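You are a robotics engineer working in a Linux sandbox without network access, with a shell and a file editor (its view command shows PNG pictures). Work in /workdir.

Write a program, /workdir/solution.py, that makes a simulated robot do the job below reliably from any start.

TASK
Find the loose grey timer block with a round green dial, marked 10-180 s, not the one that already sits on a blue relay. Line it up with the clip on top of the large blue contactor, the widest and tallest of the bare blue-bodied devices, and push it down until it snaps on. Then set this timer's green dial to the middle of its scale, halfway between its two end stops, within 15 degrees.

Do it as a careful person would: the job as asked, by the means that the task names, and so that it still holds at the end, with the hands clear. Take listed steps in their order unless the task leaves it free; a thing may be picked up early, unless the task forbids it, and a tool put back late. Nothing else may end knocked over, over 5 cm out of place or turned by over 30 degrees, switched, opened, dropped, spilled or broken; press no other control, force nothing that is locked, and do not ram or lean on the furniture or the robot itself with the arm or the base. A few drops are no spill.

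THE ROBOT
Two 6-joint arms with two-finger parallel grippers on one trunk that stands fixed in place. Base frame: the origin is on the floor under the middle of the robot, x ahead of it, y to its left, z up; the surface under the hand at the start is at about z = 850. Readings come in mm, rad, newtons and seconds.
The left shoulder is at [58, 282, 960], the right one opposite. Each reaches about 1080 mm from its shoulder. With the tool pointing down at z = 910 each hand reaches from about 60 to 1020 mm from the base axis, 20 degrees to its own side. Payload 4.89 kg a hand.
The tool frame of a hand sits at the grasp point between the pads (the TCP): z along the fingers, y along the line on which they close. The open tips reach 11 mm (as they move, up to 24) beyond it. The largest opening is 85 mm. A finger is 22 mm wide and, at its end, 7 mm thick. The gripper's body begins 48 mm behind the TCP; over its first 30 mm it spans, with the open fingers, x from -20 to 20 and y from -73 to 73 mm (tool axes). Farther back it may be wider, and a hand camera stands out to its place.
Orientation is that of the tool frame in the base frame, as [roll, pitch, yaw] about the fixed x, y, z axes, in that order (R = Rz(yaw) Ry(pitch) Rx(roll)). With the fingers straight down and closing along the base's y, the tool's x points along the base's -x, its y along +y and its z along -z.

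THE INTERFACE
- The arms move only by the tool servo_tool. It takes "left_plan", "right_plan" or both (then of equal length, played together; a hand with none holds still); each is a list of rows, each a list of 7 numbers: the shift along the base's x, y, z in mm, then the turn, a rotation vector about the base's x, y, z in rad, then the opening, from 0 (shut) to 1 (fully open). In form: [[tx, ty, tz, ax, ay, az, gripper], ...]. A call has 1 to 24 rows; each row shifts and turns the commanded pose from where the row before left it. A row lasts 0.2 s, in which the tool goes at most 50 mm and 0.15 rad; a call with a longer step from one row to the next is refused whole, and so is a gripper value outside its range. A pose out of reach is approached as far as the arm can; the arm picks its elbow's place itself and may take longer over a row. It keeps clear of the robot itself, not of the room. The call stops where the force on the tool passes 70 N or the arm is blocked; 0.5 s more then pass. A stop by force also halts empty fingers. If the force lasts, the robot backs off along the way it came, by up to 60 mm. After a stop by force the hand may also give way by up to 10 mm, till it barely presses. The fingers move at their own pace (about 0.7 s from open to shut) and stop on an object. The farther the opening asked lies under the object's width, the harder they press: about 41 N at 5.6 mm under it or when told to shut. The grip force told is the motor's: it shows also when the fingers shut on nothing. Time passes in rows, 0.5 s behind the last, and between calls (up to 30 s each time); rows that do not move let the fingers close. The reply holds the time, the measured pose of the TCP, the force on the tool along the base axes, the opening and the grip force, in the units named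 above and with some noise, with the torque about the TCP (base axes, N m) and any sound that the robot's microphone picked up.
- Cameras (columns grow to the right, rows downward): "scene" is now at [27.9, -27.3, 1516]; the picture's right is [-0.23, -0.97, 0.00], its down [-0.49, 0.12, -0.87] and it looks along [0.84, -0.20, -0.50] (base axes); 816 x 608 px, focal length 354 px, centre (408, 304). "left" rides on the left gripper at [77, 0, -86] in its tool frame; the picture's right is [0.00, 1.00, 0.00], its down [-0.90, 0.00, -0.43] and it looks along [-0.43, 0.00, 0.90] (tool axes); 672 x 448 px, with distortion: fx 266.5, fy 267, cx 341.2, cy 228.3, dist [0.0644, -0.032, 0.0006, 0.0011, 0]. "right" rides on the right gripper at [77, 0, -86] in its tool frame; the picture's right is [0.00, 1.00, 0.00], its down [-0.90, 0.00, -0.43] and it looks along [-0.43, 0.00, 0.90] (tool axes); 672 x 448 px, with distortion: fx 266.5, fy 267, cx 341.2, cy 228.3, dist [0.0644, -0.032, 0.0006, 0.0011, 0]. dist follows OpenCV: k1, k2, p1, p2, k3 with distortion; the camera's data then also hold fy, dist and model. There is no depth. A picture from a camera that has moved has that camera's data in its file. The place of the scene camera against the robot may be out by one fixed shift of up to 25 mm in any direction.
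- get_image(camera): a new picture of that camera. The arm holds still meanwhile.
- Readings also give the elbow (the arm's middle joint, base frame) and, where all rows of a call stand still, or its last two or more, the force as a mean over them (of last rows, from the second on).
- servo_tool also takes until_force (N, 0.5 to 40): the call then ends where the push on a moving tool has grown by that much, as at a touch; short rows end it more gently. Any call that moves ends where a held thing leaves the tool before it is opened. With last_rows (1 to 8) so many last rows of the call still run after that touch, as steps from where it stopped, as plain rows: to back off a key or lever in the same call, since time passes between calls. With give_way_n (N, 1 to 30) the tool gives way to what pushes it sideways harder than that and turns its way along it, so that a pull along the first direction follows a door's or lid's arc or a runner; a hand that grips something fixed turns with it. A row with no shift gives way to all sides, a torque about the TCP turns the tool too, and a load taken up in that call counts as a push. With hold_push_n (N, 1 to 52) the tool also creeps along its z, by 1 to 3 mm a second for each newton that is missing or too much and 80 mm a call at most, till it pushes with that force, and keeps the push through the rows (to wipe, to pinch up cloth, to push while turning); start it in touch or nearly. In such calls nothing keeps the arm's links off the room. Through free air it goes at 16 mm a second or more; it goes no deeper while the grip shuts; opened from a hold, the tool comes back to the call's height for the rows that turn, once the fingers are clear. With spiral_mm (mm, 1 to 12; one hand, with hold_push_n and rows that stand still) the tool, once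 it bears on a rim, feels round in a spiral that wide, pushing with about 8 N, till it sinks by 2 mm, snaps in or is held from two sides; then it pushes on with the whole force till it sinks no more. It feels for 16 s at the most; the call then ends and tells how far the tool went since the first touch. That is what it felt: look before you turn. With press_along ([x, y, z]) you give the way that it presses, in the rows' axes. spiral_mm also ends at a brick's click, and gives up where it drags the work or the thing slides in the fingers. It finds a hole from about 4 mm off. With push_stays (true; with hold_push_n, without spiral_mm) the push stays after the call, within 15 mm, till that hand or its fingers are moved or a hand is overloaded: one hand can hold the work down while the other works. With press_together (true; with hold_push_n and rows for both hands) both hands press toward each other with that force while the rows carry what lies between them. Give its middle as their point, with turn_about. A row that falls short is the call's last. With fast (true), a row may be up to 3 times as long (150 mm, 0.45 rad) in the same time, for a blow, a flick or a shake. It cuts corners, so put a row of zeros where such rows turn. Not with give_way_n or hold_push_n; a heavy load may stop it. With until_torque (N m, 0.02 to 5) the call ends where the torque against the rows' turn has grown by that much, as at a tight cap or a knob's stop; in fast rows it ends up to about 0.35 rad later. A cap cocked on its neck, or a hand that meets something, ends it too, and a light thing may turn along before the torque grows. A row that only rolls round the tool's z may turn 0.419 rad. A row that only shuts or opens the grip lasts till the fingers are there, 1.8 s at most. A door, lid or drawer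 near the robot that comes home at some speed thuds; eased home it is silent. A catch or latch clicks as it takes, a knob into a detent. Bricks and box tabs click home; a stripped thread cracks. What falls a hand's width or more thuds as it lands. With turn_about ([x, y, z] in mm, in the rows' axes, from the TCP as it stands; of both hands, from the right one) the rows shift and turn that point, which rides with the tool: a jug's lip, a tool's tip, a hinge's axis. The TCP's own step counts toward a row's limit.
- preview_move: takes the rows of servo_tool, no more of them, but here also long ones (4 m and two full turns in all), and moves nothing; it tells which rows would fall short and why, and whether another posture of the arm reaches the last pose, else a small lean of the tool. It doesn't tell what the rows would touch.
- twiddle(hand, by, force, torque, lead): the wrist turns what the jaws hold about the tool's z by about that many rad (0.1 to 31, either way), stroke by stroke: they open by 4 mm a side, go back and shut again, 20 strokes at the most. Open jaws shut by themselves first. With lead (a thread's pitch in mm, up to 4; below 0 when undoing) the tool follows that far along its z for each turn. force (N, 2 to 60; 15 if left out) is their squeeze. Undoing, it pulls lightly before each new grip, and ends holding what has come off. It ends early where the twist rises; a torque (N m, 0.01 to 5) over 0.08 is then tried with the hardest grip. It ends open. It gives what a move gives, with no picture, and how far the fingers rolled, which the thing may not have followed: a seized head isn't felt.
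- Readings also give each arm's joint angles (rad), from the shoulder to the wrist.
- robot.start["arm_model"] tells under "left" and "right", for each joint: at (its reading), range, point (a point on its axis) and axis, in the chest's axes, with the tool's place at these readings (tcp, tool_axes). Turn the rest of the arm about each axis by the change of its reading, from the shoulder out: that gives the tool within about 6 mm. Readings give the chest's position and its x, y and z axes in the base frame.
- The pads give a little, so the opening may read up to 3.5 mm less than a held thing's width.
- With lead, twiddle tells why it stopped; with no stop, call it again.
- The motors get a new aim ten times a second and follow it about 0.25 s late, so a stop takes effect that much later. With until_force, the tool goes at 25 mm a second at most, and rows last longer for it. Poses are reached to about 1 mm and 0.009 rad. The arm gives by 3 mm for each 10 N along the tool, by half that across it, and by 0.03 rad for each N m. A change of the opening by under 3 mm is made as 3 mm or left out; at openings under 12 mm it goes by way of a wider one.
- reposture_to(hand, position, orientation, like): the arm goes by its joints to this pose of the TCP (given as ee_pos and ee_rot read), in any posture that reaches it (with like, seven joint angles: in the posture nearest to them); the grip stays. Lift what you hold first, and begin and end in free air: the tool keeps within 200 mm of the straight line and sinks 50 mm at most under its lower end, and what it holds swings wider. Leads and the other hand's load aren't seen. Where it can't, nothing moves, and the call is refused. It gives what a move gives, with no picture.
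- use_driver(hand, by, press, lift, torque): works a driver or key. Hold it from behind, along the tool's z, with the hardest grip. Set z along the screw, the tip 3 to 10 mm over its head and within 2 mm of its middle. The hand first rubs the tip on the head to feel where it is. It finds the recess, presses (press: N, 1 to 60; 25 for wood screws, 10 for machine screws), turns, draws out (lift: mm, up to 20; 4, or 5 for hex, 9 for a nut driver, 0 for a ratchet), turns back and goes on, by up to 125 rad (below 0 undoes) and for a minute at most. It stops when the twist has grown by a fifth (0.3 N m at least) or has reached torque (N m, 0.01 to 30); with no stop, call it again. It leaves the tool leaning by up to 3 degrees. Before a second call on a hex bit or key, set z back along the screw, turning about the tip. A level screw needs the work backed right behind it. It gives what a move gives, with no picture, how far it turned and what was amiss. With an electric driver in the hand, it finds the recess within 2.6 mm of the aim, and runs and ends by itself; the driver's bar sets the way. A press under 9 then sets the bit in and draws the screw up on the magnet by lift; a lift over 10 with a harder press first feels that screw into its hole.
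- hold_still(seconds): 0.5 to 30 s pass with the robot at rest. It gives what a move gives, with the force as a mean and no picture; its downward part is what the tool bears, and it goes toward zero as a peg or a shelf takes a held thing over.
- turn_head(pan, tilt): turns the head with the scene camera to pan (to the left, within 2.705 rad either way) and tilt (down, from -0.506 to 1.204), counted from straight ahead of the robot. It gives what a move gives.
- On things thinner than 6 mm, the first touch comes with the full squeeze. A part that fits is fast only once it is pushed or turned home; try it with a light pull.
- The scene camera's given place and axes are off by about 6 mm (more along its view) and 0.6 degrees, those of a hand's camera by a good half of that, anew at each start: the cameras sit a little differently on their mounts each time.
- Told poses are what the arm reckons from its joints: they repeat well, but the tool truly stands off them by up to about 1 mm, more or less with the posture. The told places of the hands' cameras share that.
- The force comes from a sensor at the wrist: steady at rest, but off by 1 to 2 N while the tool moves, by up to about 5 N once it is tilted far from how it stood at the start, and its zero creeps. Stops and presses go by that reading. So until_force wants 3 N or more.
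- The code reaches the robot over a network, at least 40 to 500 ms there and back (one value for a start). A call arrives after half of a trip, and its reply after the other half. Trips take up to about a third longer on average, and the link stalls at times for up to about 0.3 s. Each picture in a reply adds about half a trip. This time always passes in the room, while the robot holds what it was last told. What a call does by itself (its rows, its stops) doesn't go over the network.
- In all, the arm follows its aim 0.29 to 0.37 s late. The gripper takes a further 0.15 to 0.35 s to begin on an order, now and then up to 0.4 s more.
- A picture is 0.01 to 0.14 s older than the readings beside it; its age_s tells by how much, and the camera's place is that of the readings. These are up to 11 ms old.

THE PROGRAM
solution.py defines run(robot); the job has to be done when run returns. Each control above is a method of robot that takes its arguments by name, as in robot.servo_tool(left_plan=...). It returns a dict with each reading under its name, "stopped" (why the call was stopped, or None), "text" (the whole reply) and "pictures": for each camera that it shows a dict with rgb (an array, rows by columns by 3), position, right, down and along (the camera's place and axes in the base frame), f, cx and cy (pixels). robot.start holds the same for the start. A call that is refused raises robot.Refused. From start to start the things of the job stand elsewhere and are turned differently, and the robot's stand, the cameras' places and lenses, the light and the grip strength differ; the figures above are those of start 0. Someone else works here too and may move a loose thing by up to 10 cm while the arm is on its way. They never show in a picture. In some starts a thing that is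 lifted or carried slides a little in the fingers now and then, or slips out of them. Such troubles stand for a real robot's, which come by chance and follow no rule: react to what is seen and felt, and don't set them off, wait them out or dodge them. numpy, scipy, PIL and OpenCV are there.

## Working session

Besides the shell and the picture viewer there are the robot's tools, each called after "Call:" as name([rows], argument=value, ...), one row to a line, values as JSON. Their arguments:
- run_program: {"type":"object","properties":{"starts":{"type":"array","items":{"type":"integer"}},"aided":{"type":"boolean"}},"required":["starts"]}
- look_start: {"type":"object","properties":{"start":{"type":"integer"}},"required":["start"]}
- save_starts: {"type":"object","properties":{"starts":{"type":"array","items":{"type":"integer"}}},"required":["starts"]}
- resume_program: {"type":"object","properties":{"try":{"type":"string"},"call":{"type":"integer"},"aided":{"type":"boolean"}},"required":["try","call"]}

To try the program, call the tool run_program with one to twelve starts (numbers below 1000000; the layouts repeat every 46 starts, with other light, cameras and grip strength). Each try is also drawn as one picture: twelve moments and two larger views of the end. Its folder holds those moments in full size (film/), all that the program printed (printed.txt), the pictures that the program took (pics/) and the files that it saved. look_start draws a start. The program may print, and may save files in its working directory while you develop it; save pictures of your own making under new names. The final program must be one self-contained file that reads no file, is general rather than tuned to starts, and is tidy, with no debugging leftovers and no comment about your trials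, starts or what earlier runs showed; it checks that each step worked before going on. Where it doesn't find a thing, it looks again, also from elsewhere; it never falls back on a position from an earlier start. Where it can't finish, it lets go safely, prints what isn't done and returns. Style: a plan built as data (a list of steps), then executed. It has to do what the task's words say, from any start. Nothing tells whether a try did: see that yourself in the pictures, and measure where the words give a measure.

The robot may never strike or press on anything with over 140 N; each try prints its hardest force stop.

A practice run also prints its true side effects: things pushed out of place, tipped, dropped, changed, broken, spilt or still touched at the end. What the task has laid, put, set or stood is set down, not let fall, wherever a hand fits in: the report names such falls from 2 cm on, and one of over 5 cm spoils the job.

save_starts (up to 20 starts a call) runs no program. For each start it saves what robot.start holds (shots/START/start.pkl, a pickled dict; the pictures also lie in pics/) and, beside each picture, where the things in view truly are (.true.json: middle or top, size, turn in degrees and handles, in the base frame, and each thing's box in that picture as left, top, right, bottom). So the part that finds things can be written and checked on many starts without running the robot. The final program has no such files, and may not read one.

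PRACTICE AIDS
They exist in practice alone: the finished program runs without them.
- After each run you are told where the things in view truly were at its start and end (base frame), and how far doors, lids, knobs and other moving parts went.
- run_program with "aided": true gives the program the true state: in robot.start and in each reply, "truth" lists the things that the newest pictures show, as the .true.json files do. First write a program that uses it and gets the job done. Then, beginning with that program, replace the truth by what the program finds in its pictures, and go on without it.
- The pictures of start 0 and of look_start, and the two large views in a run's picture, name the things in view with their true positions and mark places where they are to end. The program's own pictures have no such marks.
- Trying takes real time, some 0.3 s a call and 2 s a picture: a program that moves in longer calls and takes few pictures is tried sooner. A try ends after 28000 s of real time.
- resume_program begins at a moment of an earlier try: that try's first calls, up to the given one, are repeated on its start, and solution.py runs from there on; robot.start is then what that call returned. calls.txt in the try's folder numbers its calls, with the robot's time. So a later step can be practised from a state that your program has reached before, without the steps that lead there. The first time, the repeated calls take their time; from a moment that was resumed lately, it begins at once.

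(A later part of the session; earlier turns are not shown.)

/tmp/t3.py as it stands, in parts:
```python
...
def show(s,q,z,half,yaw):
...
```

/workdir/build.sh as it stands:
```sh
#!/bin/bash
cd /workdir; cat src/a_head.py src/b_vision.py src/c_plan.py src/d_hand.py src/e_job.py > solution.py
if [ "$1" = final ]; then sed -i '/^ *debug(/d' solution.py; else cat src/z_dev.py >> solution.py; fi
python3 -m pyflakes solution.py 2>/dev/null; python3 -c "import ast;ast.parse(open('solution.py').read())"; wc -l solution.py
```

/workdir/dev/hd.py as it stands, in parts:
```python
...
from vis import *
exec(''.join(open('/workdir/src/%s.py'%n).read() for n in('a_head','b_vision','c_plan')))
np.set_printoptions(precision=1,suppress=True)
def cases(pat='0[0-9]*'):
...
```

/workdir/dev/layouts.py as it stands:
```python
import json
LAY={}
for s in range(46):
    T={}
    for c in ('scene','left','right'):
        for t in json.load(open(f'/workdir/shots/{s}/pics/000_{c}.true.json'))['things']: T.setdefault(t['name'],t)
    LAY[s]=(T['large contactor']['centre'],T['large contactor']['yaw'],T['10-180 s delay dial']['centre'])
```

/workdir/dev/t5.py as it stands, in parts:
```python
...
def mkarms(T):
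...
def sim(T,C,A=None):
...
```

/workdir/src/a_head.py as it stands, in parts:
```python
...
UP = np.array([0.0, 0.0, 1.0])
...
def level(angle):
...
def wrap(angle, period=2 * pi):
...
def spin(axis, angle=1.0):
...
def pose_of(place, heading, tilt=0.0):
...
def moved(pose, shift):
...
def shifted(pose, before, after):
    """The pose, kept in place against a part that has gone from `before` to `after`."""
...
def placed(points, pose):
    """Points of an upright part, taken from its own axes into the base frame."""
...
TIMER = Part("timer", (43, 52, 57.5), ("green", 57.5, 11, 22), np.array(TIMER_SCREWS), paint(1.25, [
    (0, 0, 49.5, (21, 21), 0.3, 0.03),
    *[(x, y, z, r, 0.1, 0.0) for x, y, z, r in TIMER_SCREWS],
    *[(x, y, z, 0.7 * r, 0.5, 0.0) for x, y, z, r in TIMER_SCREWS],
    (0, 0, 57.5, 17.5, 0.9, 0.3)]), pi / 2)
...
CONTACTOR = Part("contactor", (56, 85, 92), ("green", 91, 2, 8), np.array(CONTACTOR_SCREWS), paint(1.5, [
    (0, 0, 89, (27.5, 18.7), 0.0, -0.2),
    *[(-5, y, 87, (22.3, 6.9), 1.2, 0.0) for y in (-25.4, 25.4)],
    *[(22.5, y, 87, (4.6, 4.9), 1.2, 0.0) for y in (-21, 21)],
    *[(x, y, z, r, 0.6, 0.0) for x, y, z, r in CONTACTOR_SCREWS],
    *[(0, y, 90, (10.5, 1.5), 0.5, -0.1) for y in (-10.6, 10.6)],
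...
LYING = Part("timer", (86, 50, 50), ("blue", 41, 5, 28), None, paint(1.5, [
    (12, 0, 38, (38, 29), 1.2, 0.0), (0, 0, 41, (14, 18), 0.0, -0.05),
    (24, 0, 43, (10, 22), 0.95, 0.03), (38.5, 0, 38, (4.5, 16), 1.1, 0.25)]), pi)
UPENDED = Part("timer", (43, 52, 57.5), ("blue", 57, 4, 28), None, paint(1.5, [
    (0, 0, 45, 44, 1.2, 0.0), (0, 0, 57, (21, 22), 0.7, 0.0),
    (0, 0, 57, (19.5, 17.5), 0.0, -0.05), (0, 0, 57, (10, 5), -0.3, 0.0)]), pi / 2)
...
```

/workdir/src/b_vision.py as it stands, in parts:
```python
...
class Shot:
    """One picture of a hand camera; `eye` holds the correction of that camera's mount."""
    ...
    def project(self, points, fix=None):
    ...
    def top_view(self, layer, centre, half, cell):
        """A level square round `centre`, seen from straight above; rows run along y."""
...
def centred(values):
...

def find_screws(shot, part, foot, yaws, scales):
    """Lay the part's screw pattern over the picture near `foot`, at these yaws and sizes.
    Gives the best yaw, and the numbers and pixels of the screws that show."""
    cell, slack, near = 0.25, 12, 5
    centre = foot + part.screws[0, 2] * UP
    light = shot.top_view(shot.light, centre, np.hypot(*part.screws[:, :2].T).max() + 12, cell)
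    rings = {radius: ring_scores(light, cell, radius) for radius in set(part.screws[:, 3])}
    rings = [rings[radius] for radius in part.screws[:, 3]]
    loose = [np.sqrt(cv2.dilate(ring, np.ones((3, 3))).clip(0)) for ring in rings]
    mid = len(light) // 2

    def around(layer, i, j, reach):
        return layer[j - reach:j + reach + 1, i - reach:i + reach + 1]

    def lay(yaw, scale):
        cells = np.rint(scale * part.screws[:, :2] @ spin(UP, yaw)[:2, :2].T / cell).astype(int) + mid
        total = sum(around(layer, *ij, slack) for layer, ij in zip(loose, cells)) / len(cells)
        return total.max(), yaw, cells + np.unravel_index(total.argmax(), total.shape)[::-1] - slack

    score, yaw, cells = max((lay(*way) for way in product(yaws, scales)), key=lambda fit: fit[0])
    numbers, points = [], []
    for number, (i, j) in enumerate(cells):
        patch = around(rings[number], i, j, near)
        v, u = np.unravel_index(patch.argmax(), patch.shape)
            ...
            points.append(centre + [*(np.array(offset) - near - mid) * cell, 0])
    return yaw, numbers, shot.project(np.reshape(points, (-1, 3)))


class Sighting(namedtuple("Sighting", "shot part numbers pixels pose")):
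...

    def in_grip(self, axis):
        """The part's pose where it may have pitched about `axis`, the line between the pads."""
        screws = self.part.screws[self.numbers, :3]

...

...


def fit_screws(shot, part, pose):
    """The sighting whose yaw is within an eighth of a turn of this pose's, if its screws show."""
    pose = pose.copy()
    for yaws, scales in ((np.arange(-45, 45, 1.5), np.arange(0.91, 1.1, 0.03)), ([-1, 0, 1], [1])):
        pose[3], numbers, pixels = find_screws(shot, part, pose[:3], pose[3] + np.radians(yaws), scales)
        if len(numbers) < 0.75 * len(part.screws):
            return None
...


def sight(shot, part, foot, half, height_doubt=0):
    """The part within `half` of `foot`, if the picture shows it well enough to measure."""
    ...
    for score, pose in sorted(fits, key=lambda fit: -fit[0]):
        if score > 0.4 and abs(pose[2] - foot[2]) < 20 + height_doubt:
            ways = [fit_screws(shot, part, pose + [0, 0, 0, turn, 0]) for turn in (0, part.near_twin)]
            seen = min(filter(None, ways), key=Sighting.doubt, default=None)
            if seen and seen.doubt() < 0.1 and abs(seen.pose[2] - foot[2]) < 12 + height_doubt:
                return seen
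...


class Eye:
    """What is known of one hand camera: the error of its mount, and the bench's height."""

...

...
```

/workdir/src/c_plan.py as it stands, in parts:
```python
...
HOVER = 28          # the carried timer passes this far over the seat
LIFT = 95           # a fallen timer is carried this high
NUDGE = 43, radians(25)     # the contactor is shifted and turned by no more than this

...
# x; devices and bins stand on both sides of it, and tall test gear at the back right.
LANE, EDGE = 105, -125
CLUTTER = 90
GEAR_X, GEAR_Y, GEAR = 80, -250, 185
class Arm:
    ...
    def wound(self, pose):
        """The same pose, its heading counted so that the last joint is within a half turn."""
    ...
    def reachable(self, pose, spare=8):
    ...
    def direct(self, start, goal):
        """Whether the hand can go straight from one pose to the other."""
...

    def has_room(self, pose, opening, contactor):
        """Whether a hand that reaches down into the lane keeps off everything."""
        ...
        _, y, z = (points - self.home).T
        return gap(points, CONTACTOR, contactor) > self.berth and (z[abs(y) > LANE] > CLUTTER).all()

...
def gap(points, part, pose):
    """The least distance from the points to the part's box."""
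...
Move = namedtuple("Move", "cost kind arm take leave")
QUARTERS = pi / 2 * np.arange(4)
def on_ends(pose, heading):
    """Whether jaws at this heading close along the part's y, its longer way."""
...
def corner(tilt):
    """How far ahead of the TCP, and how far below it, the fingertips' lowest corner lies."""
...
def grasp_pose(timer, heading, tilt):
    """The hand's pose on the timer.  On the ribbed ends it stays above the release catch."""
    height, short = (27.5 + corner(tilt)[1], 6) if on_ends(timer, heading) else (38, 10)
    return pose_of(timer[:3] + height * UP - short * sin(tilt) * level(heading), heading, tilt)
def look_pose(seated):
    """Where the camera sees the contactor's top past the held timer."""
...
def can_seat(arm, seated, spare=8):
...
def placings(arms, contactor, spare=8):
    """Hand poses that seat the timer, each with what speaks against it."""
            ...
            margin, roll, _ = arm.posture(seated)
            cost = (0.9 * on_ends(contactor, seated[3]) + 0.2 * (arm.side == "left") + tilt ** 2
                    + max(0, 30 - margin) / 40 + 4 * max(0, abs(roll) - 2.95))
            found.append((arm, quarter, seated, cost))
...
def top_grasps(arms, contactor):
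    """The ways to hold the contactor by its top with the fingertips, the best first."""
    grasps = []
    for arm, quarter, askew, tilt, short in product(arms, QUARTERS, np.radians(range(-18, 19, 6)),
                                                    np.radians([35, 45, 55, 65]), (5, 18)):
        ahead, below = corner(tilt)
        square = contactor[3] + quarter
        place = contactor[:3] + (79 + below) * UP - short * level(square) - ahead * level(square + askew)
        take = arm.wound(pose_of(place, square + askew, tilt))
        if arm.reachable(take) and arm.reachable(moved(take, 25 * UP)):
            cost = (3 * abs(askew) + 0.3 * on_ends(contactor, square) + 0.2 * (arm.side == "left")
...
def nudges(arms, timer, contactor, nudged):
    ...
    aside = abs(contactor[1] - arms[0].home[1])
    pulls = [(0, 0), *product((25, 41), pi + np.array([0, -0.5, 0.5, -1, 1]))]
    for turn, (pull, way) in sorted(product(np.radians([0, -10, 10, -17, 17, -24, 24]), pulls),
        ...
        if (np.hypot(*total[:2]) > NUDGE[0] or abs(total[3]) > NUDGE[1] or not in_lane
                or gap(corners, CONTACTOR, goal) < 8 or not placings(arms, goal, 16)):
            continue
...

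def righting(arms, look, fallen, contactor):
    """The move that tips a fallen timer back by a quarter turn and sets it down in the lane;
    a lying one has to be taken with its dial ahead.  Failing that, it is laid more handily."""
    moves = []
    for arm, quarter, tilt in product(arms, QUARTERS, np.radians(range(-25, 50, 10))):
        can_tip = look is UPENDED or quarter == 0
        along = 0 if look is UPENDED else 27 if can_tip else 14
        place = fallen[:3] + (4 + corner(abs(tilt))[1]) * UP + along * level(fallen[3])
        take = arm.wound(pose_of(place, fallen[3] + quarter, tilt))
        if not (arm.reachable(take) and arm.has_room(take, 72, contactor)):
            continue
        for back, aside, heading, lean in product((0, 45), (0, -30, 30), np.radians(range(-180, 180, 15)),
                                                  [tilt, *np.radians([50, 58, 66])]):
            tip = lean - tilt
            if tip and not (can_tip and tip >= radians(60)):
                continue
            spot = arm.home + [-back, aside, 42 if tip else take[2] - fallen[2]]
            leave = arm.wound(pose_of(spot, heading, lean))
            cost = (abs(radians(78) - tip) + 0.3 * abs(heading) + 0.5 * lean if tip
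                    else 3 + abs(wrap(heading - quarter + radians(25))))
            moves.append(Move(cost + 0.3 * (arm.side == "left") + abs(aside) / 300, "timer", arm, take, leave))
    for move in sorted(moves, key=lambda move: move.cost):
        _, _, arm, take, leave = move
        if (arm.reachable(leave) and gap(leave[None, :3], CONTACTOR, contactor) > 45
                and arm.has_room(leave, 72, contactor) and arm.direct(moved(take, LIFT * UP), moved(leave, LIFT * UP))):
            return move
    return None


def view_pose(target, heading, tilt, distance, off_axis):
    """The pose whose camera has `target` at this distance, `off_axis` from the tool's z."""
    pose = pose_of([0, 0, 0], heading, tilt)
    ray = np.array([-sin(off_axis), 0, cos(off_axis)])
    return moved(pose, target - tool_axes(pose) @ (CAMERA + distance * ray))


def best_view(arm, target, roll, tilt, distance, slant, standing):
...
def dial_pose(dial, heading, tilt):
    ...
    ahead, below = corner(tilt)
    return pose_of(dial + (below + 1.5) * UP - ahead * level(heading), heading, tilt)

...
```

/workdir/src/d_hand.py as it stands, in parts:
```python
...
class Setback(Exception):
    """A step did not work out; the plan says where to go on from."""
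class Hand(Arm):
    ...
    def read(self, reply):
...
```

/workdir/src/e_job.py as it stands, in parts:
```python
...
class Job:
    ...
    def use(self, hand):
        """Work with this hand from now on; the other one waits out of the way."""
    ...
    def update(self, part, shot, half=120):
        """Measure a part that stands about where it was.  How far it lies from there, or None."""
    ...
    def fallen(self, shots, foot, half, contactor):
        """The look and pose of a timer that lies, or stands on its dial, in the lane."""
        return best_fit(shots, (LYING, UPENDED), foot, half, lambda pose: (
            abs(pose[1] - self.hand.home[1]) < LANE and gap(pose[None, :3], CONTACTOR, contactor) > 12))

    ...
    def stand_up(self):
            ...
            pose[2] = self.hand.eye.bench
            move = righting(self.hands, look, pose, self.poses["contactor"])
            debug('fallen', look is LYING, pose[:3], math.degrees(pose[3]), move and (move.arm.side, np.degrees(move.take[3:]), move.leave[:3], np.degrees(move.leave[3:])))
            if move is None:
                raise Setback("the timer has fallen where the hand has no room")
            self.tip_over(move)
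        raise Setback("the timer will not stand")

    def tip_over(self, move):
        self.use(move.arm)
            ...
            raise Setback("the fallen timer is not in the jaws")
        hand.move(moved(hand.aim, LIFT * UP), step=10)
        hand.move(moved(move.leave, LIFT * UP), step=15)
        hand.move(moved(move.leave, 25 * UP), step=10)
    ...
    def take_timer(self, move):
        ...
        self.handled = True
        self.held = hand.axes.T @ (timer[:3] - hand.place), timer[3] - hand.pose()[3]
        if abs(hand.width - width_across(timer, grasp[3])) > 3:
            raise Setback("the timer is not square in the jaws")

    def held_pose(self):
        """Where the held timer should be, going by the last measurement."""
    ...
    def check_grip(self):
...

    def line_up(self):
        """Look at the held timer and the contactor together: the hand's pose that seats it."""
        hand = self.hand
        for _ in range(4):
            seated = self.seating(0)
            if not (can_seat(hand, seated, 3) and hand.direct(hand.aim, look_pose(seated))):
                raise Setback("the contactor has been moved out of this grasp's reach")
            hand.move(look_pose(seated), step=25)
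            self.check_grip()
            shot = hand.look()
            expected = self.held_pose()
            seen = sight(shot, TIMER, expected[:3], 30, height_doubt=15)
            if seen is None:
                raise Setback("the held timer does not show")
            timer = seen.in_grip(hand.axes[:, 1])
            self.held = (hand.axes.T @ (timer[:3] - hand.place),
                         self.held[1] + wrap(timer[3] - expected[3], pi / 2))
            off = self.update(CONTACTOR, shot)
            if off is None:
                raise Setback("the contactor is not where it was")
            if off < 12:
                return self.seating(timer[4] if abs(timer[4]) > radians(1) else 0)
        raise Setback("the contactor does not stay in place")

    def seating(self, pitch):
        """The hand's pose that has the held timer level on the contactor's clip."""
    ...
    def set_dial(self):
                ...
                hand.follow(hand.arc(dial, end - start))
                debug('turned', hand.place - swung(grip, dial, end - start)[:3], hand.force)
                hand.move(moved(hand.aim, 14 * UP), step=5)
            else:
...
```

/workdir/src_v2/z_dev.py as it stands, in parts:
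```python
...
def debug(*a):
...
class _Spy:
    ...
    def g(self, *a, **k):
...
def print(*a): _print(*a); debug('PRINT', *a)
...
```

```bash
cd /workdir && python3 - <<'E'
def sub(f,a,b):
    s=open(f).read(); assert s.count(a)==1,(f,a[:60],s.count(a)); open(f,'w').write(s.replace(a,b))
A,B,C,D,J=['src/%s.py'%n for n in('a_head','b_vision','c_plan','d_hand','e_job')]
sub(B,'''def find_screws(shot, part, foot, yaws, scales):
    """Lay the part's screw pattern over the picture near `foot`, at these yaws and sizes.
    Gives the best yaw, and the numbers and pixels of the screws that show."""
    cell, slack, near = 0.25, 12, 5
    centre = foot + part.screws[0, 2] * UP
    light = shot.top_view(shot.light, centre, np.hypot(*part.screws[:, :2].T).max() + 12, cell)
''','''def find_screws(shot, part, foot, patterns, within):
    """Lay these patterns of the part's screws over the picture, `within` so far of `foot`.
    Gives the best pattern's number, and the numbers and pixels of the screws that show."""
    cell, near = 0.25, 5
    slack = round(within / cell)
    centre = foot + part.screws[0, 2] * UP
    light = shot.top_view(shot.light, centre, abs(np.array(patterns)).max() + within + 6, cell)
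''')
sub(B,'''    def lay(yaw, scale):
        cells = np.rint(scale * part.screws[:, :2] @ spin(UP, yaw)[:2, :2].T / cell).astype(int) + mid
''','''    def lay(which):
        cells = np.rint(patterns[which] / cell).astype(int) + mid
''')
sub(B,'return total.max(), yaw, cells','return total.max(), which, cells')
sub(B,'score, yaw, cells = max((lay(*way) for way in product(yaws, scales)), key=lambda fit: fit[0])','score, which, cells = max(map(lay, range(len(patterns))), key=lambda fit: fit[0])')
sub(B,'return yaw, numbers, shot.project(','return which, numbers, shot.project(')
sub(B,'''    for yaws, scales in ((np.arange(-45, 45, 1.5), np.arange(0.91, 1.1, 0.03)), ([-1, 0, 1], [1])):
        pose[3], numbers, pixels = find_screws(shot, part, pose[:3], pose[3] + np.radians(yaws), scales)
''','''    for turns, scales in ((np.arange(-45, 45, 1.5), np.arange(0.91, 1.1, 0.03)), ([-1, 0, 1], [1])):
        ways = list(product(pose[3] + np.radians(turns), scales))
        patterns = [scale * part.screws[:, :2] @ spin(UP, yaw)[:2, :2].T for yaw, scale in ways]
        which, numbers, pixels = find_screws(shot, part, pose[:3], patterns, 3)
        pose[3] = ways[which][0]
''')
s=open(B).read(); i=s.index('\n    def in_grip('); j=s.index('\ndef fit_screws(')
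s=s[:i]+'\n'+s[j:]; open(B,'w').write(s)
sub(B,'''def sight(shot, part, foot, half, height_doubt=0):''','''def sight(shot, part, foot, half):''')
sub(B,'< 20 + height_doubt:','< 20:')
sub(B,'< 12 + height_doubt:','< 12:')
sub(B,'''class Eye:''','''def sight_held(shot, expected, axis):
    """The pose of the timer in the jaws, if it shows.  It may have slid down from where it
    is expected, and pitched about `axis`, the line between the pads."""
    def screws_at(pose):
        return TIMER.screws[:, :3] @ (spin(axis, pose[4]) @ spin(UP, pose[3])).T + pose[:3]

    def misses(pose, numbers, pixels):
        aside = (pose - expected)[:3] @ axis
        return np.r_[(shot.project(screws_at(pose)[numbers]) - pixels).ravel() / 0.3,
                     aside / 2, (pose[3] - expected[3]) / 0.02, math.asinh(pose[4] / 0.02)]

    fits = []
    for down in (0, 7, 14, 21):
        foot = expected[:3] - down * UP
        sight_line = foot + TIMER.screws[0, 2] * UP - shot.place
        patterns = []
        for pitch, scale in product(np.radians(range(-24, 25, 2)), (0.97, 1, 1.03)):
            rays = centred(screws_at(pose_of(foot, expected[3], pitch)).T).T + sight_line
            patterns.append(scale * centred((rays[:, :2] * sight_line[2] / rays[:, 2:]).T).T)
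        _, numbers, pixels = find_screws(shot, TIMER, foot, patterns, 10)
        if len(numbers) >= 3:
            fit = least_squares(misses, pose_of(foot, expected[3]), args=(numbers, pixels), x_scale=[1, 1, 1, 0.02, 0.02])
            fits.append((fit.cost + 8 * (4 - len(numbers)), fit.x))
    cost, pose = min(fits, key=lambda fit: fit[0], default=(np.inf, None))
    sight_held.cost = cost
    return pose if cost < 25 else None


class Eye:''')
E
cd dev; cat > hd3.py <<'E'
from hd import *
import time
rng=np.random.default_rng(0)
for f,x,t,p,R,w in cases():
    eye=Eye(); eye.fix=x['fix']; c=np.array(t['centre'],float); ax=R[:,1]
    h=np.cross(ax,-UP); h/=np.linalg.norm(h); h*=np.sign(h@R[:,0])
    true_pitch=radians(t['tilt']) if t['tilt']>3 else 0
    o=f"{f[14:-4]} tilt{math.degrees(math.acos(-R[2,2])):.0f}"
    for th,dn,ah in ((0,0,0),(0,10,3),(8,5,-3),(-15,17,4)):
        if true_pitch and th: continue
        s=Shot(x['pic'],eye); Q=spin(ax,radians(th)); foot0=c-24.5*UP
        s.axes=s.axes@Q.T; s.place=c+Q@(s.place-c); foot=c+Q@(foot0-c)
        yaw=math.atan2(h[1],h[0]); yaw=radians(t['yaw'])+wrap(yaw-radians(t['yaw']),pi/2)
        t0=time.time(); g=sight_held(s,pose_of(foot0+dn*UP+ah*h,yaw),ax)
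        o+=f' | c{sight_held.cost:.0f} '+('NONE' if g is None else f'{(g[:3]-foot)@h:.1f} {(g[:3]-foot)[2]:.1f} p{math.degrees(g[4])-th:.1f}')
    print(o)
print(time.time()-t0)
E
python3 hd3.py
```

```text
013_start2/p043 tilt25 | c0 -0.6 0.2 p-0.1 | c0 -0.6 0.2 p-0.2 | c4 -1.0 0.0 p-0.5 | c6 -0.8 0.3 p-0.4
014_start0/p062 tilt35 | c0 0.4 1.2 p0.0 | c0 0.3 1.2 p0.0 | c4 -0.2 1.0 p-0.5 | c6 0.5 1.1 p-0.1
015_start43/p043 tilt35 | c0 0.7 0.9 p0.2 | c0 0.7 0.9 p0.2 | c4 0.5 0.9 p0.1 | c5 0.8 0.7 p0.1
015_start5/p123 tilt50 | c0 -0.1 0.1 p-0.1 | c0 -0.1 0.1 p-0.1 | c4 -0.3 0.1 p-0.3 | c6 -0.3 0.1 p-0.3
019_start15/p066 tilt50 | c0 0.1 0.8 p-0.1 | c0 0.2 0.7 p-0.0 | c4 0.0 0.9 p-0.1 | c6 0.0 0.6 p-0.4
019_start20/p043 tilt35 | c0 -0.6 0.9 p0.1 | c0 -0.7 0.8 p0.1 | c4 -0.9 0.8 p-0.2 | c5 -0.4 1.0 p0.1
019_start44/p107 tilt35 | c0 0.9 1.3 p0.0 | c0 0.9 1.3 p0.0 | c3 0.2 1.2 p-0.6 | c5 1.3 1.0 p0.3
020_start16/p079 tilt25 | c0 -0.0 0.9 p0.2 | c0 -0.1 0.9 p0.1 | c4 -0.2 0.7 p0.1 | c6 -0.5 1.1 p-0.7
020_start19/p043 tilt55 | c0 0.2 -0.0 p0.1 | c0 0.2 0.1 p0.0 | c4 0.5 -0.0 p0.3 | c6 -0.0 -0.2 p-0.2
020_start25/p096 tilt35 | c0 0.2 0.6 p-0.0 | c0 0.2 0.7 p-0.0 | c3 -0.5 0.5 p-0.8 | c5 0.4 0.5 p0.1
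020_start3/p059 tilt35 | c0 -0.1 0.7 p0.3 | c0 -0.2 0.7 p0.2 | c4 -0.9 0.6 p-0.7 | c5 0.7 0.4 p1.1
020_start43/p043 tilt50 | c0 -0.3 2.0 p0.2 | c0 -0.3 1.9 p0.2 | c4 -0.4 1.9 p0.4 | c5 -0.2 1.9 p-0.2
020_start6/p078 tilt15 | c1 1.3 0.6 p-0.0 | c0 1.3 0.6 p-0.0 | c4 1.3 0.8 p0.1 | c7 -0.8 1.4 p-2.7
020_start6/p224 tilt15 | c7 8.6 1.3 p17.9 | c7 8.5 1.4 p17.8
020_start7/p043 tilt45 | c0 0.1 0.4 p0.1 | c0 0.1 0.3 p0.1 | c4 0.0 0.4 p0.1 | c5 -0.2 0.3 p-0.3
0.07459855079650879
```

```bash
cd /workdir && python3 - <<'E'
def sub(f,a,b):
    s=open(f).read(); assert s.count(a)==1,(f,a[:60],s.count(a)); open(f,'w').write(s.replace(a,b))
A,B,C,D,J=['src/%s.py'%n for n in('a_head','b_vision','c_plan','d_hand','e_job')]
sub(B,'''    sight_held.cost = cost
''','''    debug('held cost', cost, len(fits), pose is not None and math.degrees(pose[4]))
''')
s=open(J).read(); i=s.index('    def line_up('); j=s.index('    def seating(')
s=s[:i]+'''    def line_up(self):
        """Look at the held timer and the contactor together: the hand's pose that seats it."""
        hand = self.hand
        pitch, settled = 0, False
        for _ in range(6):
            seated = self.seating(pitch)
            if not (can_seat(hand, seated, 3) and hand.direct(hand.aim, look_pose(seated))):
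                raise Setback("the clip is out of this grasp's reach")
            if settled:
                return seated
            hand.move(look_pose(seated), step=25)
            self.check_grip()
            shot = hand.look()
            timer = sight_held(shot, self.held_pose(), hand.axes[:, 1])
            if timer is None:
                raise Setback("the held timer does not show")
            self.hold(timer)
            off = self.update(CONTACTOR, shot)
            if off is None:
                raise Setback("the contactor is not where it was")
            pitch = timer[4] if abs(timer[4]) > radians(1) else 0
            settled = off < 12 and abs(pitch) < radians(5)
        raise Setback("the parts do not stay in place")

'''+s[j:]; open(J,'w').write(s)
sub(J,'''        self.held = hand.axes.T @ (timer[:3] - hand.place), timer[3] - hand.pose()[3]
''','''        self.hold(timer)
''')
sub(J,'''    def held_pose(self):''','''    def hold(self, timer):
        hand = self.hand
        self.held = hand.axes.T @ (timer[:3] - hand.place), timer[3] - hand.pose()[3]

    def held_pose(self):''')
sub(C,'else (38, 10)','else (7.5 + corner(tilt)[1], 10)')
sub(C,'''    height, short = (27.5 + corner(tilt)[1], 6) if on_ends(timer, heading) else (7.5 + corner(tilt)[1], 10)
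    return pose_of(timer[:3] + height * UP - short * sin(tilt) * level(heading), heading, tilt)''',
'''    tips, short = (27.5, 6) if on_ends(timer, heading) else (8, 6)
    return pose_of(timer[:3] + (tips + corner(tilt)[1]) * UP - short * sin(tilt) * level(heading), heading, tilt)''')
sub(C,'''(arm.side == "left") + tilt ** 2
''','''(arm.side == "left") + (tilt - 0.5) ** 2
''')
sub(C,'(below + 1.5) * UP','(below + 2.7) * UP')
s=open(C).read(); i=s.index('def righting('); j=s.index('def view_pose(')
s=s[:i]+'''def righting(arms, look, fallen, contactor):
    """The move that tips a fallen timer back by a quarter turn and sets it down in the lane,
    and the height to carry it at.  A lying one has to be taken with its dial ahead for that;
    failing this, it is laid more handily."""
    moves = []
    for arm, quarter, tilt in product(arms, QUARTERS, np.radians(range(-25, 50, 10))):
        can_tip = look is UPENDED or quarter == 0
        lengthwise = look is LYING and abs(sin(quarter)) > 0.5
        along = 0 if look is UPENDED else 27 if can_tip else 14
        place = fallen[:3] + (4 + corner(abs(tilt))[1]) * UP + along * level(fallen[3])
        take = arm.wound(pose_of(place, fallen[3] + quarter, tilt))
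        if not (arm.reachable(take) and arm.has_room(take, 72, contactor)):
            continue
        for back, aside, heading, lean in product((0, 45), (0, -30, 30), np.radians(range(-180, 180, 15)),
                                                  [tilt, *np.radians([50, 58, 66])]):
            tip = lean - tilt
            if tip and not (can_tip and tip >= radians(60)):
                continue
            spot = arm.home + [-back, aside, 42 if tip else take[2] - fallen[2]]
            leave = arm.wound(pose_of(spot, heading, lean))
            cost = (abs(radians(78) - tip) + 0.3 * abs(heading) + 0.5 * lean if tip
                    else 3 + lengthwise + abs(wrap(heading - quarter + radians(25))))
            moves.append(Move(cost + 0.3 * (arm.side == "left") + abs(aside) / 300, "timer", arm, take, leave))
    for move in sorted(moves, key=lambda move: move.cost):
        _, _, arm, take, leave = move
        if arm.reachable(leave) and arm.has_room(leave, 72, contactor) and gap(leave[None, :3], CONTACTOR, contactor) > 45:
            for lift in (25, 50, 75, 110):
                way = np.linspace(moved(take, lift * UP), moved(leave, lift * UP), 16)
                apart = min(45, gap(take[None, :3], CONTACTOR, contactor) - 1)
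                if all(arm.reachable(pose, 4) and arm.has_room(pose, 60, contactor)
                       and gap(pose[None, :3], CONTACTOR, contactor) > apart for pose in way):
                    return move, lift
    return None, None


'''+s[j:]; open(C,'w').write(s)
sub(C,'LIFT = 95           # a fallen timer is carried this high\n','')
sub(J,'move = righting(','move, lift = righting(')
sub(J,"np.degrees(move.leave[3:])))","np.degrees(move.leave[3:]), lift))")
sub(J,'self.tip_over(move)','self.tip_over(move, lift)')
sub(J,'def tip_over(self, move):','def tip_over(self, move, lift):')
sub(J,'moved(hand.aim, LIFT * UP)','moved(hand.aim, lift * UP)')
sub(J,'moved(move.leave, LIFT * UP)','moved(move.leave, lift * UP)')
sub(J,"[:3], hand.force)\n","[:3], hand.force, _R.last[hand.side + '_ft_torque'][2])\n")
E
./build.sh; python3 dev/t5.py | tr '|' '\n' | grep -E "NONE|LOOP|C|[XY]15 [-0-9>]+ m" | tr '\n' '|'; echo; cat dev/t6.py; cat > dev/t7.py <<'E'
from t5 import *
rng=np.random.default_rng(int(sys.argv[1])); import collections; res=collections.Counter()
for k in range(int(sys.argv[2])):
    s=int(rng.integers(46)); T,C=lay(s); A=mkarms(T)
    while True:
        look=UPENDED if rng.random()<0.15 else LYING
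        F=pose_of(T[:3]+[*rng.normal(0,35,2),0],rng.uniform(-pi,pi))
        body=placed(np.array([[x,y,20] for x in ((-14,43) if look is LYING else (-22,22)) for y in (-22,22)]),F)
        if gap(body,CONTACTOR,C)>1 and abs(F[1]-T[1])<100: break
    o=''; t0=time.time(); F0=F.copy()
    for i in range(4):
        m,lift=righting(A,look,F,C)
        if m is None: o+=' NONE'; break
        tip=m.leave[4]-m.take[4]; o+=f' {m.arm.side[0]}{"T" if tip else "L"}{lift}'
        if tip and look is LYING: break
        if tip: look=LYING; F=pose_of([*m.leave[:2],850],m.leave[3]); F[:3]-=10*level(F[3])
        else: F=shifted(F,m.take,m.leave); F[2]=850
    else: o+=' LOOP'
    res[o]+=1
    if 'NONE' in o or 'LOOP' in o: print(s,o,(F0-T)[:2].round(),D(F0[3]),'C',(C-F0)[:2].round(),D(C[3]),round(time.time()-t0))
print(res)
E
cd dev; time python3 t7.py 0 80
```

```text
1380 solution.py
 5: ClX35 13>3(0mm), rX55 0>3 m140 d50| 10: CrY55 -17>-17(41mm), rX15 -180>60, rX45 60>61 m28 d40 | 17: CrY55 -18>-28(25mm), rY15 90>120, rX58 30>62 m28 d40|18: rX15 -180>145, rX15 145>58 m58 d74 | 20: CrX35 -3>-13(0mm), rX25 0>-7 m38 d42| 40: ClY55 -53>-53(41mm), rY15 90>125, rX35 35>37 m27 d38 | 43: CrX55 -11>-1(0mm), rX55 0>-1 m21 d12 | 44: ClX55 -70>-60(0mm), rY45 90>30 m89 d58|45: lX15 0>53 m89 d90 |
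import sys; sys.argv=sys.argv[:1]+sys.argv[1:]
from t5 import *
import random
random.seed(int(sys.argv[1])); n=0; bad=[]; nud=0
while n<int(sys.argv[2]):
    s=random.randrange(46); T,C=lay(s); r=random.uniform(50,100); a=random.uniform(0,2*pi); C[:3]+=r*level(a)
    dx,dy=(C-T)[:2]
    # keep off other things (rough)
    ok=np.hypot(dx,dy)>75 and dx>-95 and dy>(-100 if dx<60 else -130) and dx<340
    for (x,y,rr) in((-11,154,85),(-82,141,60),(195,102,55),(253,109,70),(328,111,60),(183,154,65),(82,238,80),(191,252,85),(-57,200,80)):
        ok&=np.hypot(dx-x,dy-y)>rr
    if not ok: continue
    n+=1; o=sim(T,C); nud+='C' in o
    if 'NONE' in o or 'LOOP' in o or 'dNone' in o: print(s,C[:2].round(),D(C[3]),(round(dx),round(dy)),o,flush=True)
print(n,'nudged',nud)
25  NONE [  1. -81.] -168 C [138.  42.] 0 0
37  rL25 rT25 rL25 rL25 LOOP [19.  8.] -68 C [ 75. -45.] 120 0
45  rL25 rL25 rL25 rL25 LOOP [-5. 27.] -51 C [-89.  34.] -37 0
27  NONE [ 2. 70.] 11 C [113. -28.] -44 0
16  rL25 rL25 rL25 rL25 LOOP [  6. -20.] -7 C [ 80. -27.] 3 0
4  rL50 rL25 rL25 rL25 LOOP [ 24. -27.] 123 C [67. 55.] -141 0
37  lL25 rL25 rL25 rL25 LOOP [36. 49.] 19 C [ 58. -86.] 120 0
5  rL25 rL25 rL25 rL25 LOOP [ 38. -10.] -81 C [-5. 83.] 103 0
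44  rT25 rL25 rL25 rL25 LOOP [ -7. -37.] -120 C [94. 37.] -160 0
31  rL25 rL25 rL25 rL25 LOOP [ 18. -17.] -110 C [ 75. 133.] -32 0
1  rL50 rL25 rL25 rL25 LOOP [-17.  21.] -110 C [49. 55.] 77 0
21  rL25 rL25 rL25 rL25 LOOP [-23.  24.] -66 C [115. -79.] 118 0
24  rL25 rL25 rL25 rL25 LOOP [-62. -34.] -7 C [158.  94.] -148 0
45  rL25 rL25 rL25 rL25 LOOP [ 45. -12.] 149 C [-139.   73.] -37 0
44  NONE [-29.  82.] -30 C [116. -82.] -160 0
20  NONE [ -7. -50.] 116 C [93. 38.] 93 0
44  rL25 rL25 rL25 rL25 LOOP [ 16. -13.] 96 C [71. 13.] -160 0
21  rL25 rL25 rL25 rL25 LOOP [-48.  70.] -17 C [ 140. -125.] 118 0
21  rL25 rL25 rL25 rL25 LOOP [-34.   4.] 81 C [126. -59.] 118 1
18  rT110 rL25 rL25 rL25 LOOP [28. 13.] -26 C [62. -6.] -32 0
Counter({' rL25 rT25': 26, ' rT25': 17, ' rL25 rL25 rL25 rL25 LOOP': 10, ' rT25 rT25': 8, ' NONE': 4, ' rL50 rL25 rL25 rL25 LOOP': 2, ' rT25 rL25 rT25': 2, ' rL25 rT50': 2, ' rL25 rT25 rL25 rL25 LOOP': 1, ' rL25 rL25 rT25': 1, ' lL25 rL25 rL25 rL25 LOOP': 1, ' rT50 rL25 rT25': 1, ' rL110 rT50': 1, ' rT25 rL25 rL25 rL25 LOOP': 1, ' lL25 rT25': 1, ' lT25': 1, ' rT110 rL25 rL25 rL25 LOOP': 1})
real	0m18.735s
user	0m18.550s
sys	0m0.041s
```

```bash
cd /workdir && python3 - <<'E'
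def sub(f,a,b):
    s=open(f).read(); assert s.count(a)==1,(f,a[:60],s.count(a)); open(f,'w').write(s.replace(a,b))
A,B,C,D,J=['src/%s.py'%n for n in('a_head','b_vision','c_plan','d_hand','e_job')]
s=open(C).read(); i=s.index('def righting('); j=s.index('def view_pose(')
s=s[:i]+'''def fallen_grasps(arms, look, fallen, contactor, quarters, along):
    """The ways to take a fallen timer, `along` so far toward its dial, the best first."""
    grasps = []
    for arm, quarter, tilt in product(arms, quarters, np.radians(range(-25, 50, 10))):
        place = fallen[:3] + (4 + corner(abs(tilt))[1]) * UP + (look is LYING) * along * level(fallen[3])
        take = arm.wound(pose_of(place, fallen[3] + quarter, tilt))
        if arm.reachable(take) and arm.has_room(take, 72, contactor, VERGE):
            cost = (0.3 * (arm.side == "left") + 0.2 * abs(tilt) + (look is LYING) * abs(sin(quarter))
                    + (not arm.has_room(take, 72, contactor)))
            grasps.append(Move(cost, "timer", arm, take, None))
    return sorted(grasps, key=lambda move: move.cost)


def lift_for(move, contactor):
    """The least height at which a fallen timer can be carried through this move, or None."""
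    _, _, arm, take, leave = move
    apart = [gap(pose[None, :3], CONTACTOR, contactor) for pose in (take, leave)]
    if apart[1] > 45 and arm.reachable(leave) and arm.has_room(leave, 72, contactor):
        for lift in (25, 50, 75, 110):
            if all(arm.reachable(pose, 4) and arm.has_room(pose, 60, contactor, VERGE)
                   and gap(pose[None, :3], CONTACTOR, contactor) > min(45, apart[0] - 1)
                   for pose in np.linspace(moved(take, lift * UP), moved(leave, lift * UP), 16)):
                return lift
    return None


def tipping(arms, look, fallen, contactor):
    """The move that tips a fallen timer back by a quarter turn; a lying one is taken with its dial ahead."""
    moves = []
    for grasp in fallen_grasps(arms, look, fallen, contactor, [0] if look is LYING else QUARTERS, 27):
        for (x, y), heading, lean in product(FREE_SPOTS, np.radians(range(-180, 180, 15)), np.radians([50, 58, 66])):
            tip = lean - grasp.take[4]
            if tip > radians(60):
                cost = grasp.cost + abs(radians(78) - tip) + 0.3 * abs(heading) + 0.5 * lean + math.hypot(x, y) / 300
                moves.append(grasp._replace(cost=cost, leave=pose_of(grasp.arm.home + [x, y, 42], heading, lean)))
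    moves = (move._replace(leave=move.arm.wound(move.leave)) for move in sorted(moves, key=lambda move: move.cost))
    return next((move for move in moves if lift_for(move, contactor)), None)


def layings(arms, look, fallen, contactor):
    """The moves that lay a fallen timer where it can be tipped."""
    grasps = fallen_grasps(arms, look, fallen, contactor, QUARTERS, 14)
    for yaw, (x, y) in product(np.radians([-25, -60, 25, 60, -100, 100, 180]), FREE_SPOTS):
        goal = pose_of([*(arms[0].home + [x, y, 0] - 14 * level(yaw))[:2], fallen[2]], yaw)
        moves = (grasp._replace(leave=grasp.arm.wound(shifted(grasp.take, fallen, goal))) for grasp in grasps)
        move = next((move for move in moves if lift_for(move, contactor)), None)
        if move and all(tipping(arms, look, goal + [dx, 0, 0, 0, 0], contactor) for dx in (-6, 6)):
            yield move


'''+s[j:]; open(C,'w').write(s)
sub(C,'def has_room(self, pose, opening, contactor):','def has_room(self, pose, opening, contactor, lane=LANE):')
sub(C,'z[abs(y) > LANE]','z[abs(y) > lane]')
sub(C,'''LANE, EDGE = 105, -125
''','''LANE, VERGE, EDGE = 105, 135, -125
FREE_SPOTS = list(product((0, -45), (0, -30, 30)))
''')
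sub(J,'''            move, lift = righting(self.hands, look, pose, self.poses["contactor"])
''','''            scene = self.hands, look, pose, self.poses["contactor"]
            move = tipping(*scene) or next(layings(*scene), None)
''')
sub(J,"np.degrees(move.leave[3:]), lift))","np.degrees(move.leave[3:])))")
sub(J,'self.tip_over(move, lift)','self.tip_over(move)')
sub(J,'''def tip_over(self, move, lift):
        self.use(move.arm)
        hand = self.hand
''','''def tip_over(self, move):
        self.use(move.arm)
        hand = self.hand
        lift = lift_for(move, self.poses["contactor"])
''')
sub(J,'abs(pose[1] - self.hand.home[1]) < LANE','abs(pose[1] - self.hand.home[1]) < VERGE')
s=open('dev/t7.py').read().replace("m,lift=righting(A,look,F,C)","m=tipping(A,look,F,C) or next(layings(A,look,F,C),None); lift=m and lift_for(m,C)").replace("else: F=shifted(F,m.take,m.leave); F[2]=850","else: F=shifted(F,m.take,m.leave); F[2]=850; F[:2]+=rng.normal(0,3,2); F[3]+=rng.normal(0,0.05)").replace("    res[o]+=1","    res[o]+=1; TT=max(TT,time.time()-t0)").replace("res=collections.Counter()","res=collections.Counter(); TT=0").replace("print(res)","print(res,TT)")
open('dev/t7.py','w').write(s)
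E
./build.sh; cd dev; time python3 t7.py 0 120
```

```text
1398 solution.py
24  NONE [ 58. -45.] -65 C [ 38. 105.] -148 0
18  NONE [-29.  96.] 124 C [119. -89.] -32 0
31  NONE [29. 42.] 12 C [64. 74.] -32 0
16  NONE [  4. -44.] -43 C [82. -3.] 3 0
Counter({' rT25': 48, ' rL25 rT25': 40, ' rT50': 5, ' rT25 rL25 rT25': 4, ' rT25 rT25': 4, ' NONE': 4, ' rL50 rT25': 3, ' rT50 rL25 rT25': 2, ' rL25 rT50': 2, ' lT25': 2, ' rT25 rL25 rT50': 1, ' rT50 rT25': 1, ' lT50': 1, ' rL25 rL25 rT25': 1, ' rT110': 1, ' rL50 rT50': 1}) 1.2057139873504639
real	0m8.726s
user	0m8.361s
sys	0m0.176s
```

```bash
cd /workdir/dev && (python3 t6.py 1 120 > /tmp/a1 & python3 t6.py 2 120 > /tmp/a2; wait; cat /tmp/a1 /tmp/a2); cd ..; for d in runs/01[1-9]* runs/02*; do python3 - "$d" <<'E'
import sys,re
P=[(m.group(1),tuple(map(int,m.group(2).split(',')[:2]))) for l in open(sys.argv[1]+'/log.txt') for m in [re.search(r'^\[(\d+)s.*large \[([^\]]*)\]',l)] if m]
for a,b in zip(P,P[1:]):
    if abs(a[1][0]-b[1][0])+abs(a[1][1]-b[1][1])>45: print(sys.argv[1][5:],a,b)
E
done 2>/dev/null
```

```text
35 [1153. -108.] 124 (273, 12)  NONE
40 [1097. -121.] -53 (317, -101)  NONE
19 [1100.  -83.] -97 (220, -63)  NONE
35 [1132. -183.] 124 (252, -63)  NONE
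32 [1111. -127.] -47 (281, -57)  NONE
19 [1084.  -47.] -97 (204, -27)  NONE
13 [1103.  -62.] 89 (273, 8)  NONE
43 [1079.  -87.] -101 (249, -67)  NONE
43 [1092.   19.] -101 (262, 39)  NONE
120 nudged 15
43 [1110.  -34.] -101 (280, -14)  NONE
15 [1082.  -18.] -92 (202, 2)  NONE
40 [1087.  -75.] -53 (307, -55)  NONE
13 [1107.  -69.] 89 (277, 1)  NONE
42 [1052.  -60.] -124 (272, 10)  NONE
43 [1105.   11.] -101 (275, 31)  NONE
9 [1112.  -68.] -149 (282, -48)  NONE
19 [1087.  -16.] -97 (207, 4)  NONE
120 nudged 13
013_start2 ('11', (1017, -77)) ('16', (959, -93))
015_start43 ('8', (1032, -32)) ('15', (974, -17))
015_start44 ('9', (967, -70)) ('98', (1035, -21))
019_start20 ('12', (966, -132)) ('18', (991, -56))
020_start40 ('9', (1034, -44)) ('16', (1068, -84))
020_start43 ('8', (1032, -32)) ('15', (1037, -90))
```

```bash
cd /workdir/dev && cat > t8.py <<'E'
from t5 import *
import re
L=[(40,1068,-84)]+[tuple(map(int,re.match(r'(\d+) \[\s*(\d+)\.\s+(-?\d+)\.\]',l).groups())) for f in('/tmp/a1','/tmp/a2') for l in open(f) if '[' in l]
for s,x,y in sorted(L,key=lambda r:math.hypot(r[1]-60,r[2]+420)):
    T,C=lay(s); C[:2]=x,y; A=mkarms(T); g=top_grasps(A,C); need=None
    for pull in (25,41,47,55,70,90):
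        if any(placings(A,C+pose_of(pull*level(pi+w),radians(t)),16) for w in (0,.5,-.5,1,-1) for t in (0,10,-10,17,-17,24,-24)): need=pull; break
    print(s,x,y,D(C[3]),'r',round(math.hypot(x-60,y+420)),'grasps',len(g),'pull',need,sim(T,C))
E
python3 t8.py
```

```text
42 1052 -60 -124 r 1055 grasps 0 pull 25  NONE
40 1068 -84 -53 r 1063 grasps 0 pull 47  NONE
43 1079 -87 -101 r 1072 grasps 3 pull 25  NONE
40 1097 -121 -53 r 1079 grasps 0 pull 70  NONE
40 1087 -75 -53 r 1083 grasps 0 pull 70  NONE
19 1084 -47 -97 r 1090 grasps 0 pull 41  NONE
32 1111 -127 -47 r 1091 grasps 0 pull 25  NONE
19 1100 -83 -97 r 1093 grasps 0 pull 47  NONE
35 1132 -183 124 r 1098 grasps 2 pull 41  NONE
15 1082 -18 -92 r 1098 grasps 0 pull 47  NONE
13 1103 -62 89 r 1103 grasps 0 pull 41  NONE
19 1087 -16 -97 r 1104 grasps 0 pull 47  NONE
13 1107 -69 89 r 1104 grasps 0 pull 41  NONE
9 1112 -68 -149 r 1109 grasps 0 pull 47  NONE
43 1110 -34 -101 r 1119 grasps 0 pull 70  NONE
43 1092 19 -101 r 1121 grasps 0 pull 41  NONE
43 1105 11 -101 r 1130 grasps 0 pull 55  NONE
35 1153 -108 124 r 1137 grasps 0 pull 70  NONE
```

```bash
cd /workdir && python3 - <<'E'
def sub(f,a,b):
    s=open(f).read(); assert s.count(a)==1,(f,a[:60],s.count(a)); open(f,'w').write(s.replace(a,b))
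C='src/c_plan.py'
sub(C,'''np.radians(range(-18, 19, 6)),
                                                    np.radians([35, 45, 55, 65]), (5, 18)):
        ahead, below = corner(tilt)
        square = contactor[3] + quarter
''','''np.radians(range(-25, 26, 5)),
                                                    np.radians([35, 45, 52, 58, 65]), (5, 12, 19, 26)):
        ahead, below = corner(tilt)
        square = contactor[3] + quarter
        half_length, half_width = (27, 32) if on_ends(contactor, square) else (32, 27)
        if short + half_width * math.tan(abs(askew)) > half_length:
            continue
''')
sub(C,'if arm.reachable(take) and arm.reachable(moved(take, 25 * UP)):','if arm.reachable(take, 4) and arm.reachable(moved(take, 25 * UP), 4):')
sub(C,'product((25, 41), pi','product((25, 36, 45), pi')
sub(C,'NUDGE = 43,','NUDGE = 46,')
sub(C,'placings(arms, goal, 16)','placings(arms, goal, 12)')
E
cd dev; python3 t8.py
```

```text
42 1052 -60 -124 r 1055 grasps 20 pull 25  ClX58 -34>-51(25mm), rY45 90>39 m25 d22
40 1068 -84 -53 r 1063 grasps 0 pull 47  NONE
43 1079 -87 -101 r 1072 grasps 17 pull 25  CrX52 -11>-1(25mm), rX55 0>-1 m16 d8
40 1097 -121 -53 r 1079 grasps 0 pull 70  NONE
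40 1087 -75 -53 r 1083 grasps 0 pull 70  NONE
19 1084 -47 -97 r 1090 grasps 3 pull 41  CrX58 -2>-2(45mm), rX58 0>-7 m15 d12
32 1111 -127 -47 r 1091 grasps 0 pull 25  NONE
19 1100 -83 -97 r 1093 grasps 0 pull 47  NONE
35 1132 -183 124 r 1098 grasps 8 pull 41  CrX58 29>29(45mm), rY15 90>95, lY45 -85>-60, rX58 30>34 m16 d20
15 1082 -18 -92 r 1098 grasps 0 pull 47  NONE
13 1103 -62 89 r 1103 grasps 0 pull 41  NONE
19 1087 -16 -97 r 1104 grasps 0 pull 47  NONE
13 1107 -69 89 r 1104 grasps 0 pull 41  NONE
9 1112 -68 -149 r 1109 grasps 0 pull 47  NONE
43 1110 -34 -101 r 1119 grasps 0 pull 70  NONE
43 1092 19 -101 r 1121 grasps 1 pull 41  NONE
43 1105 11 -101 r 1130 grasps 0 pull 55  NONE
35 1153 -108 124 r 1137 grasps 0 pull 70  NONE
```

```bash
cd /workdir && ./build.sh && python3 dev/t5.py | tr '|' '\n' | grep -E "NONE|LOOP|C" | tr '\n' '|'
```

```text
1401 solution.py
 5: ClX35 13>3(0mm), rX55 0>3 m140 d50| 10: CrY52 -19>-19(36mm), rX15 -180>60, rX45 60>61 m23 d38 | 17: CrX58 57>33(0mm), rY15 90>120, rX58 30>48 m27 d28| 20: CrX35 -2>-12(0mm), rX25 0>-7 m38 d42| 40: CrX35 37>37(36mm), rY15 90>125, rX50 35>37 m62 d36 | 43: CrX52 -11>-1(0mm), rX55 0>-1 m21 d12 | 44: ClX52 -70>-60(0mm), rY45 90>30 m89 d58|
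```

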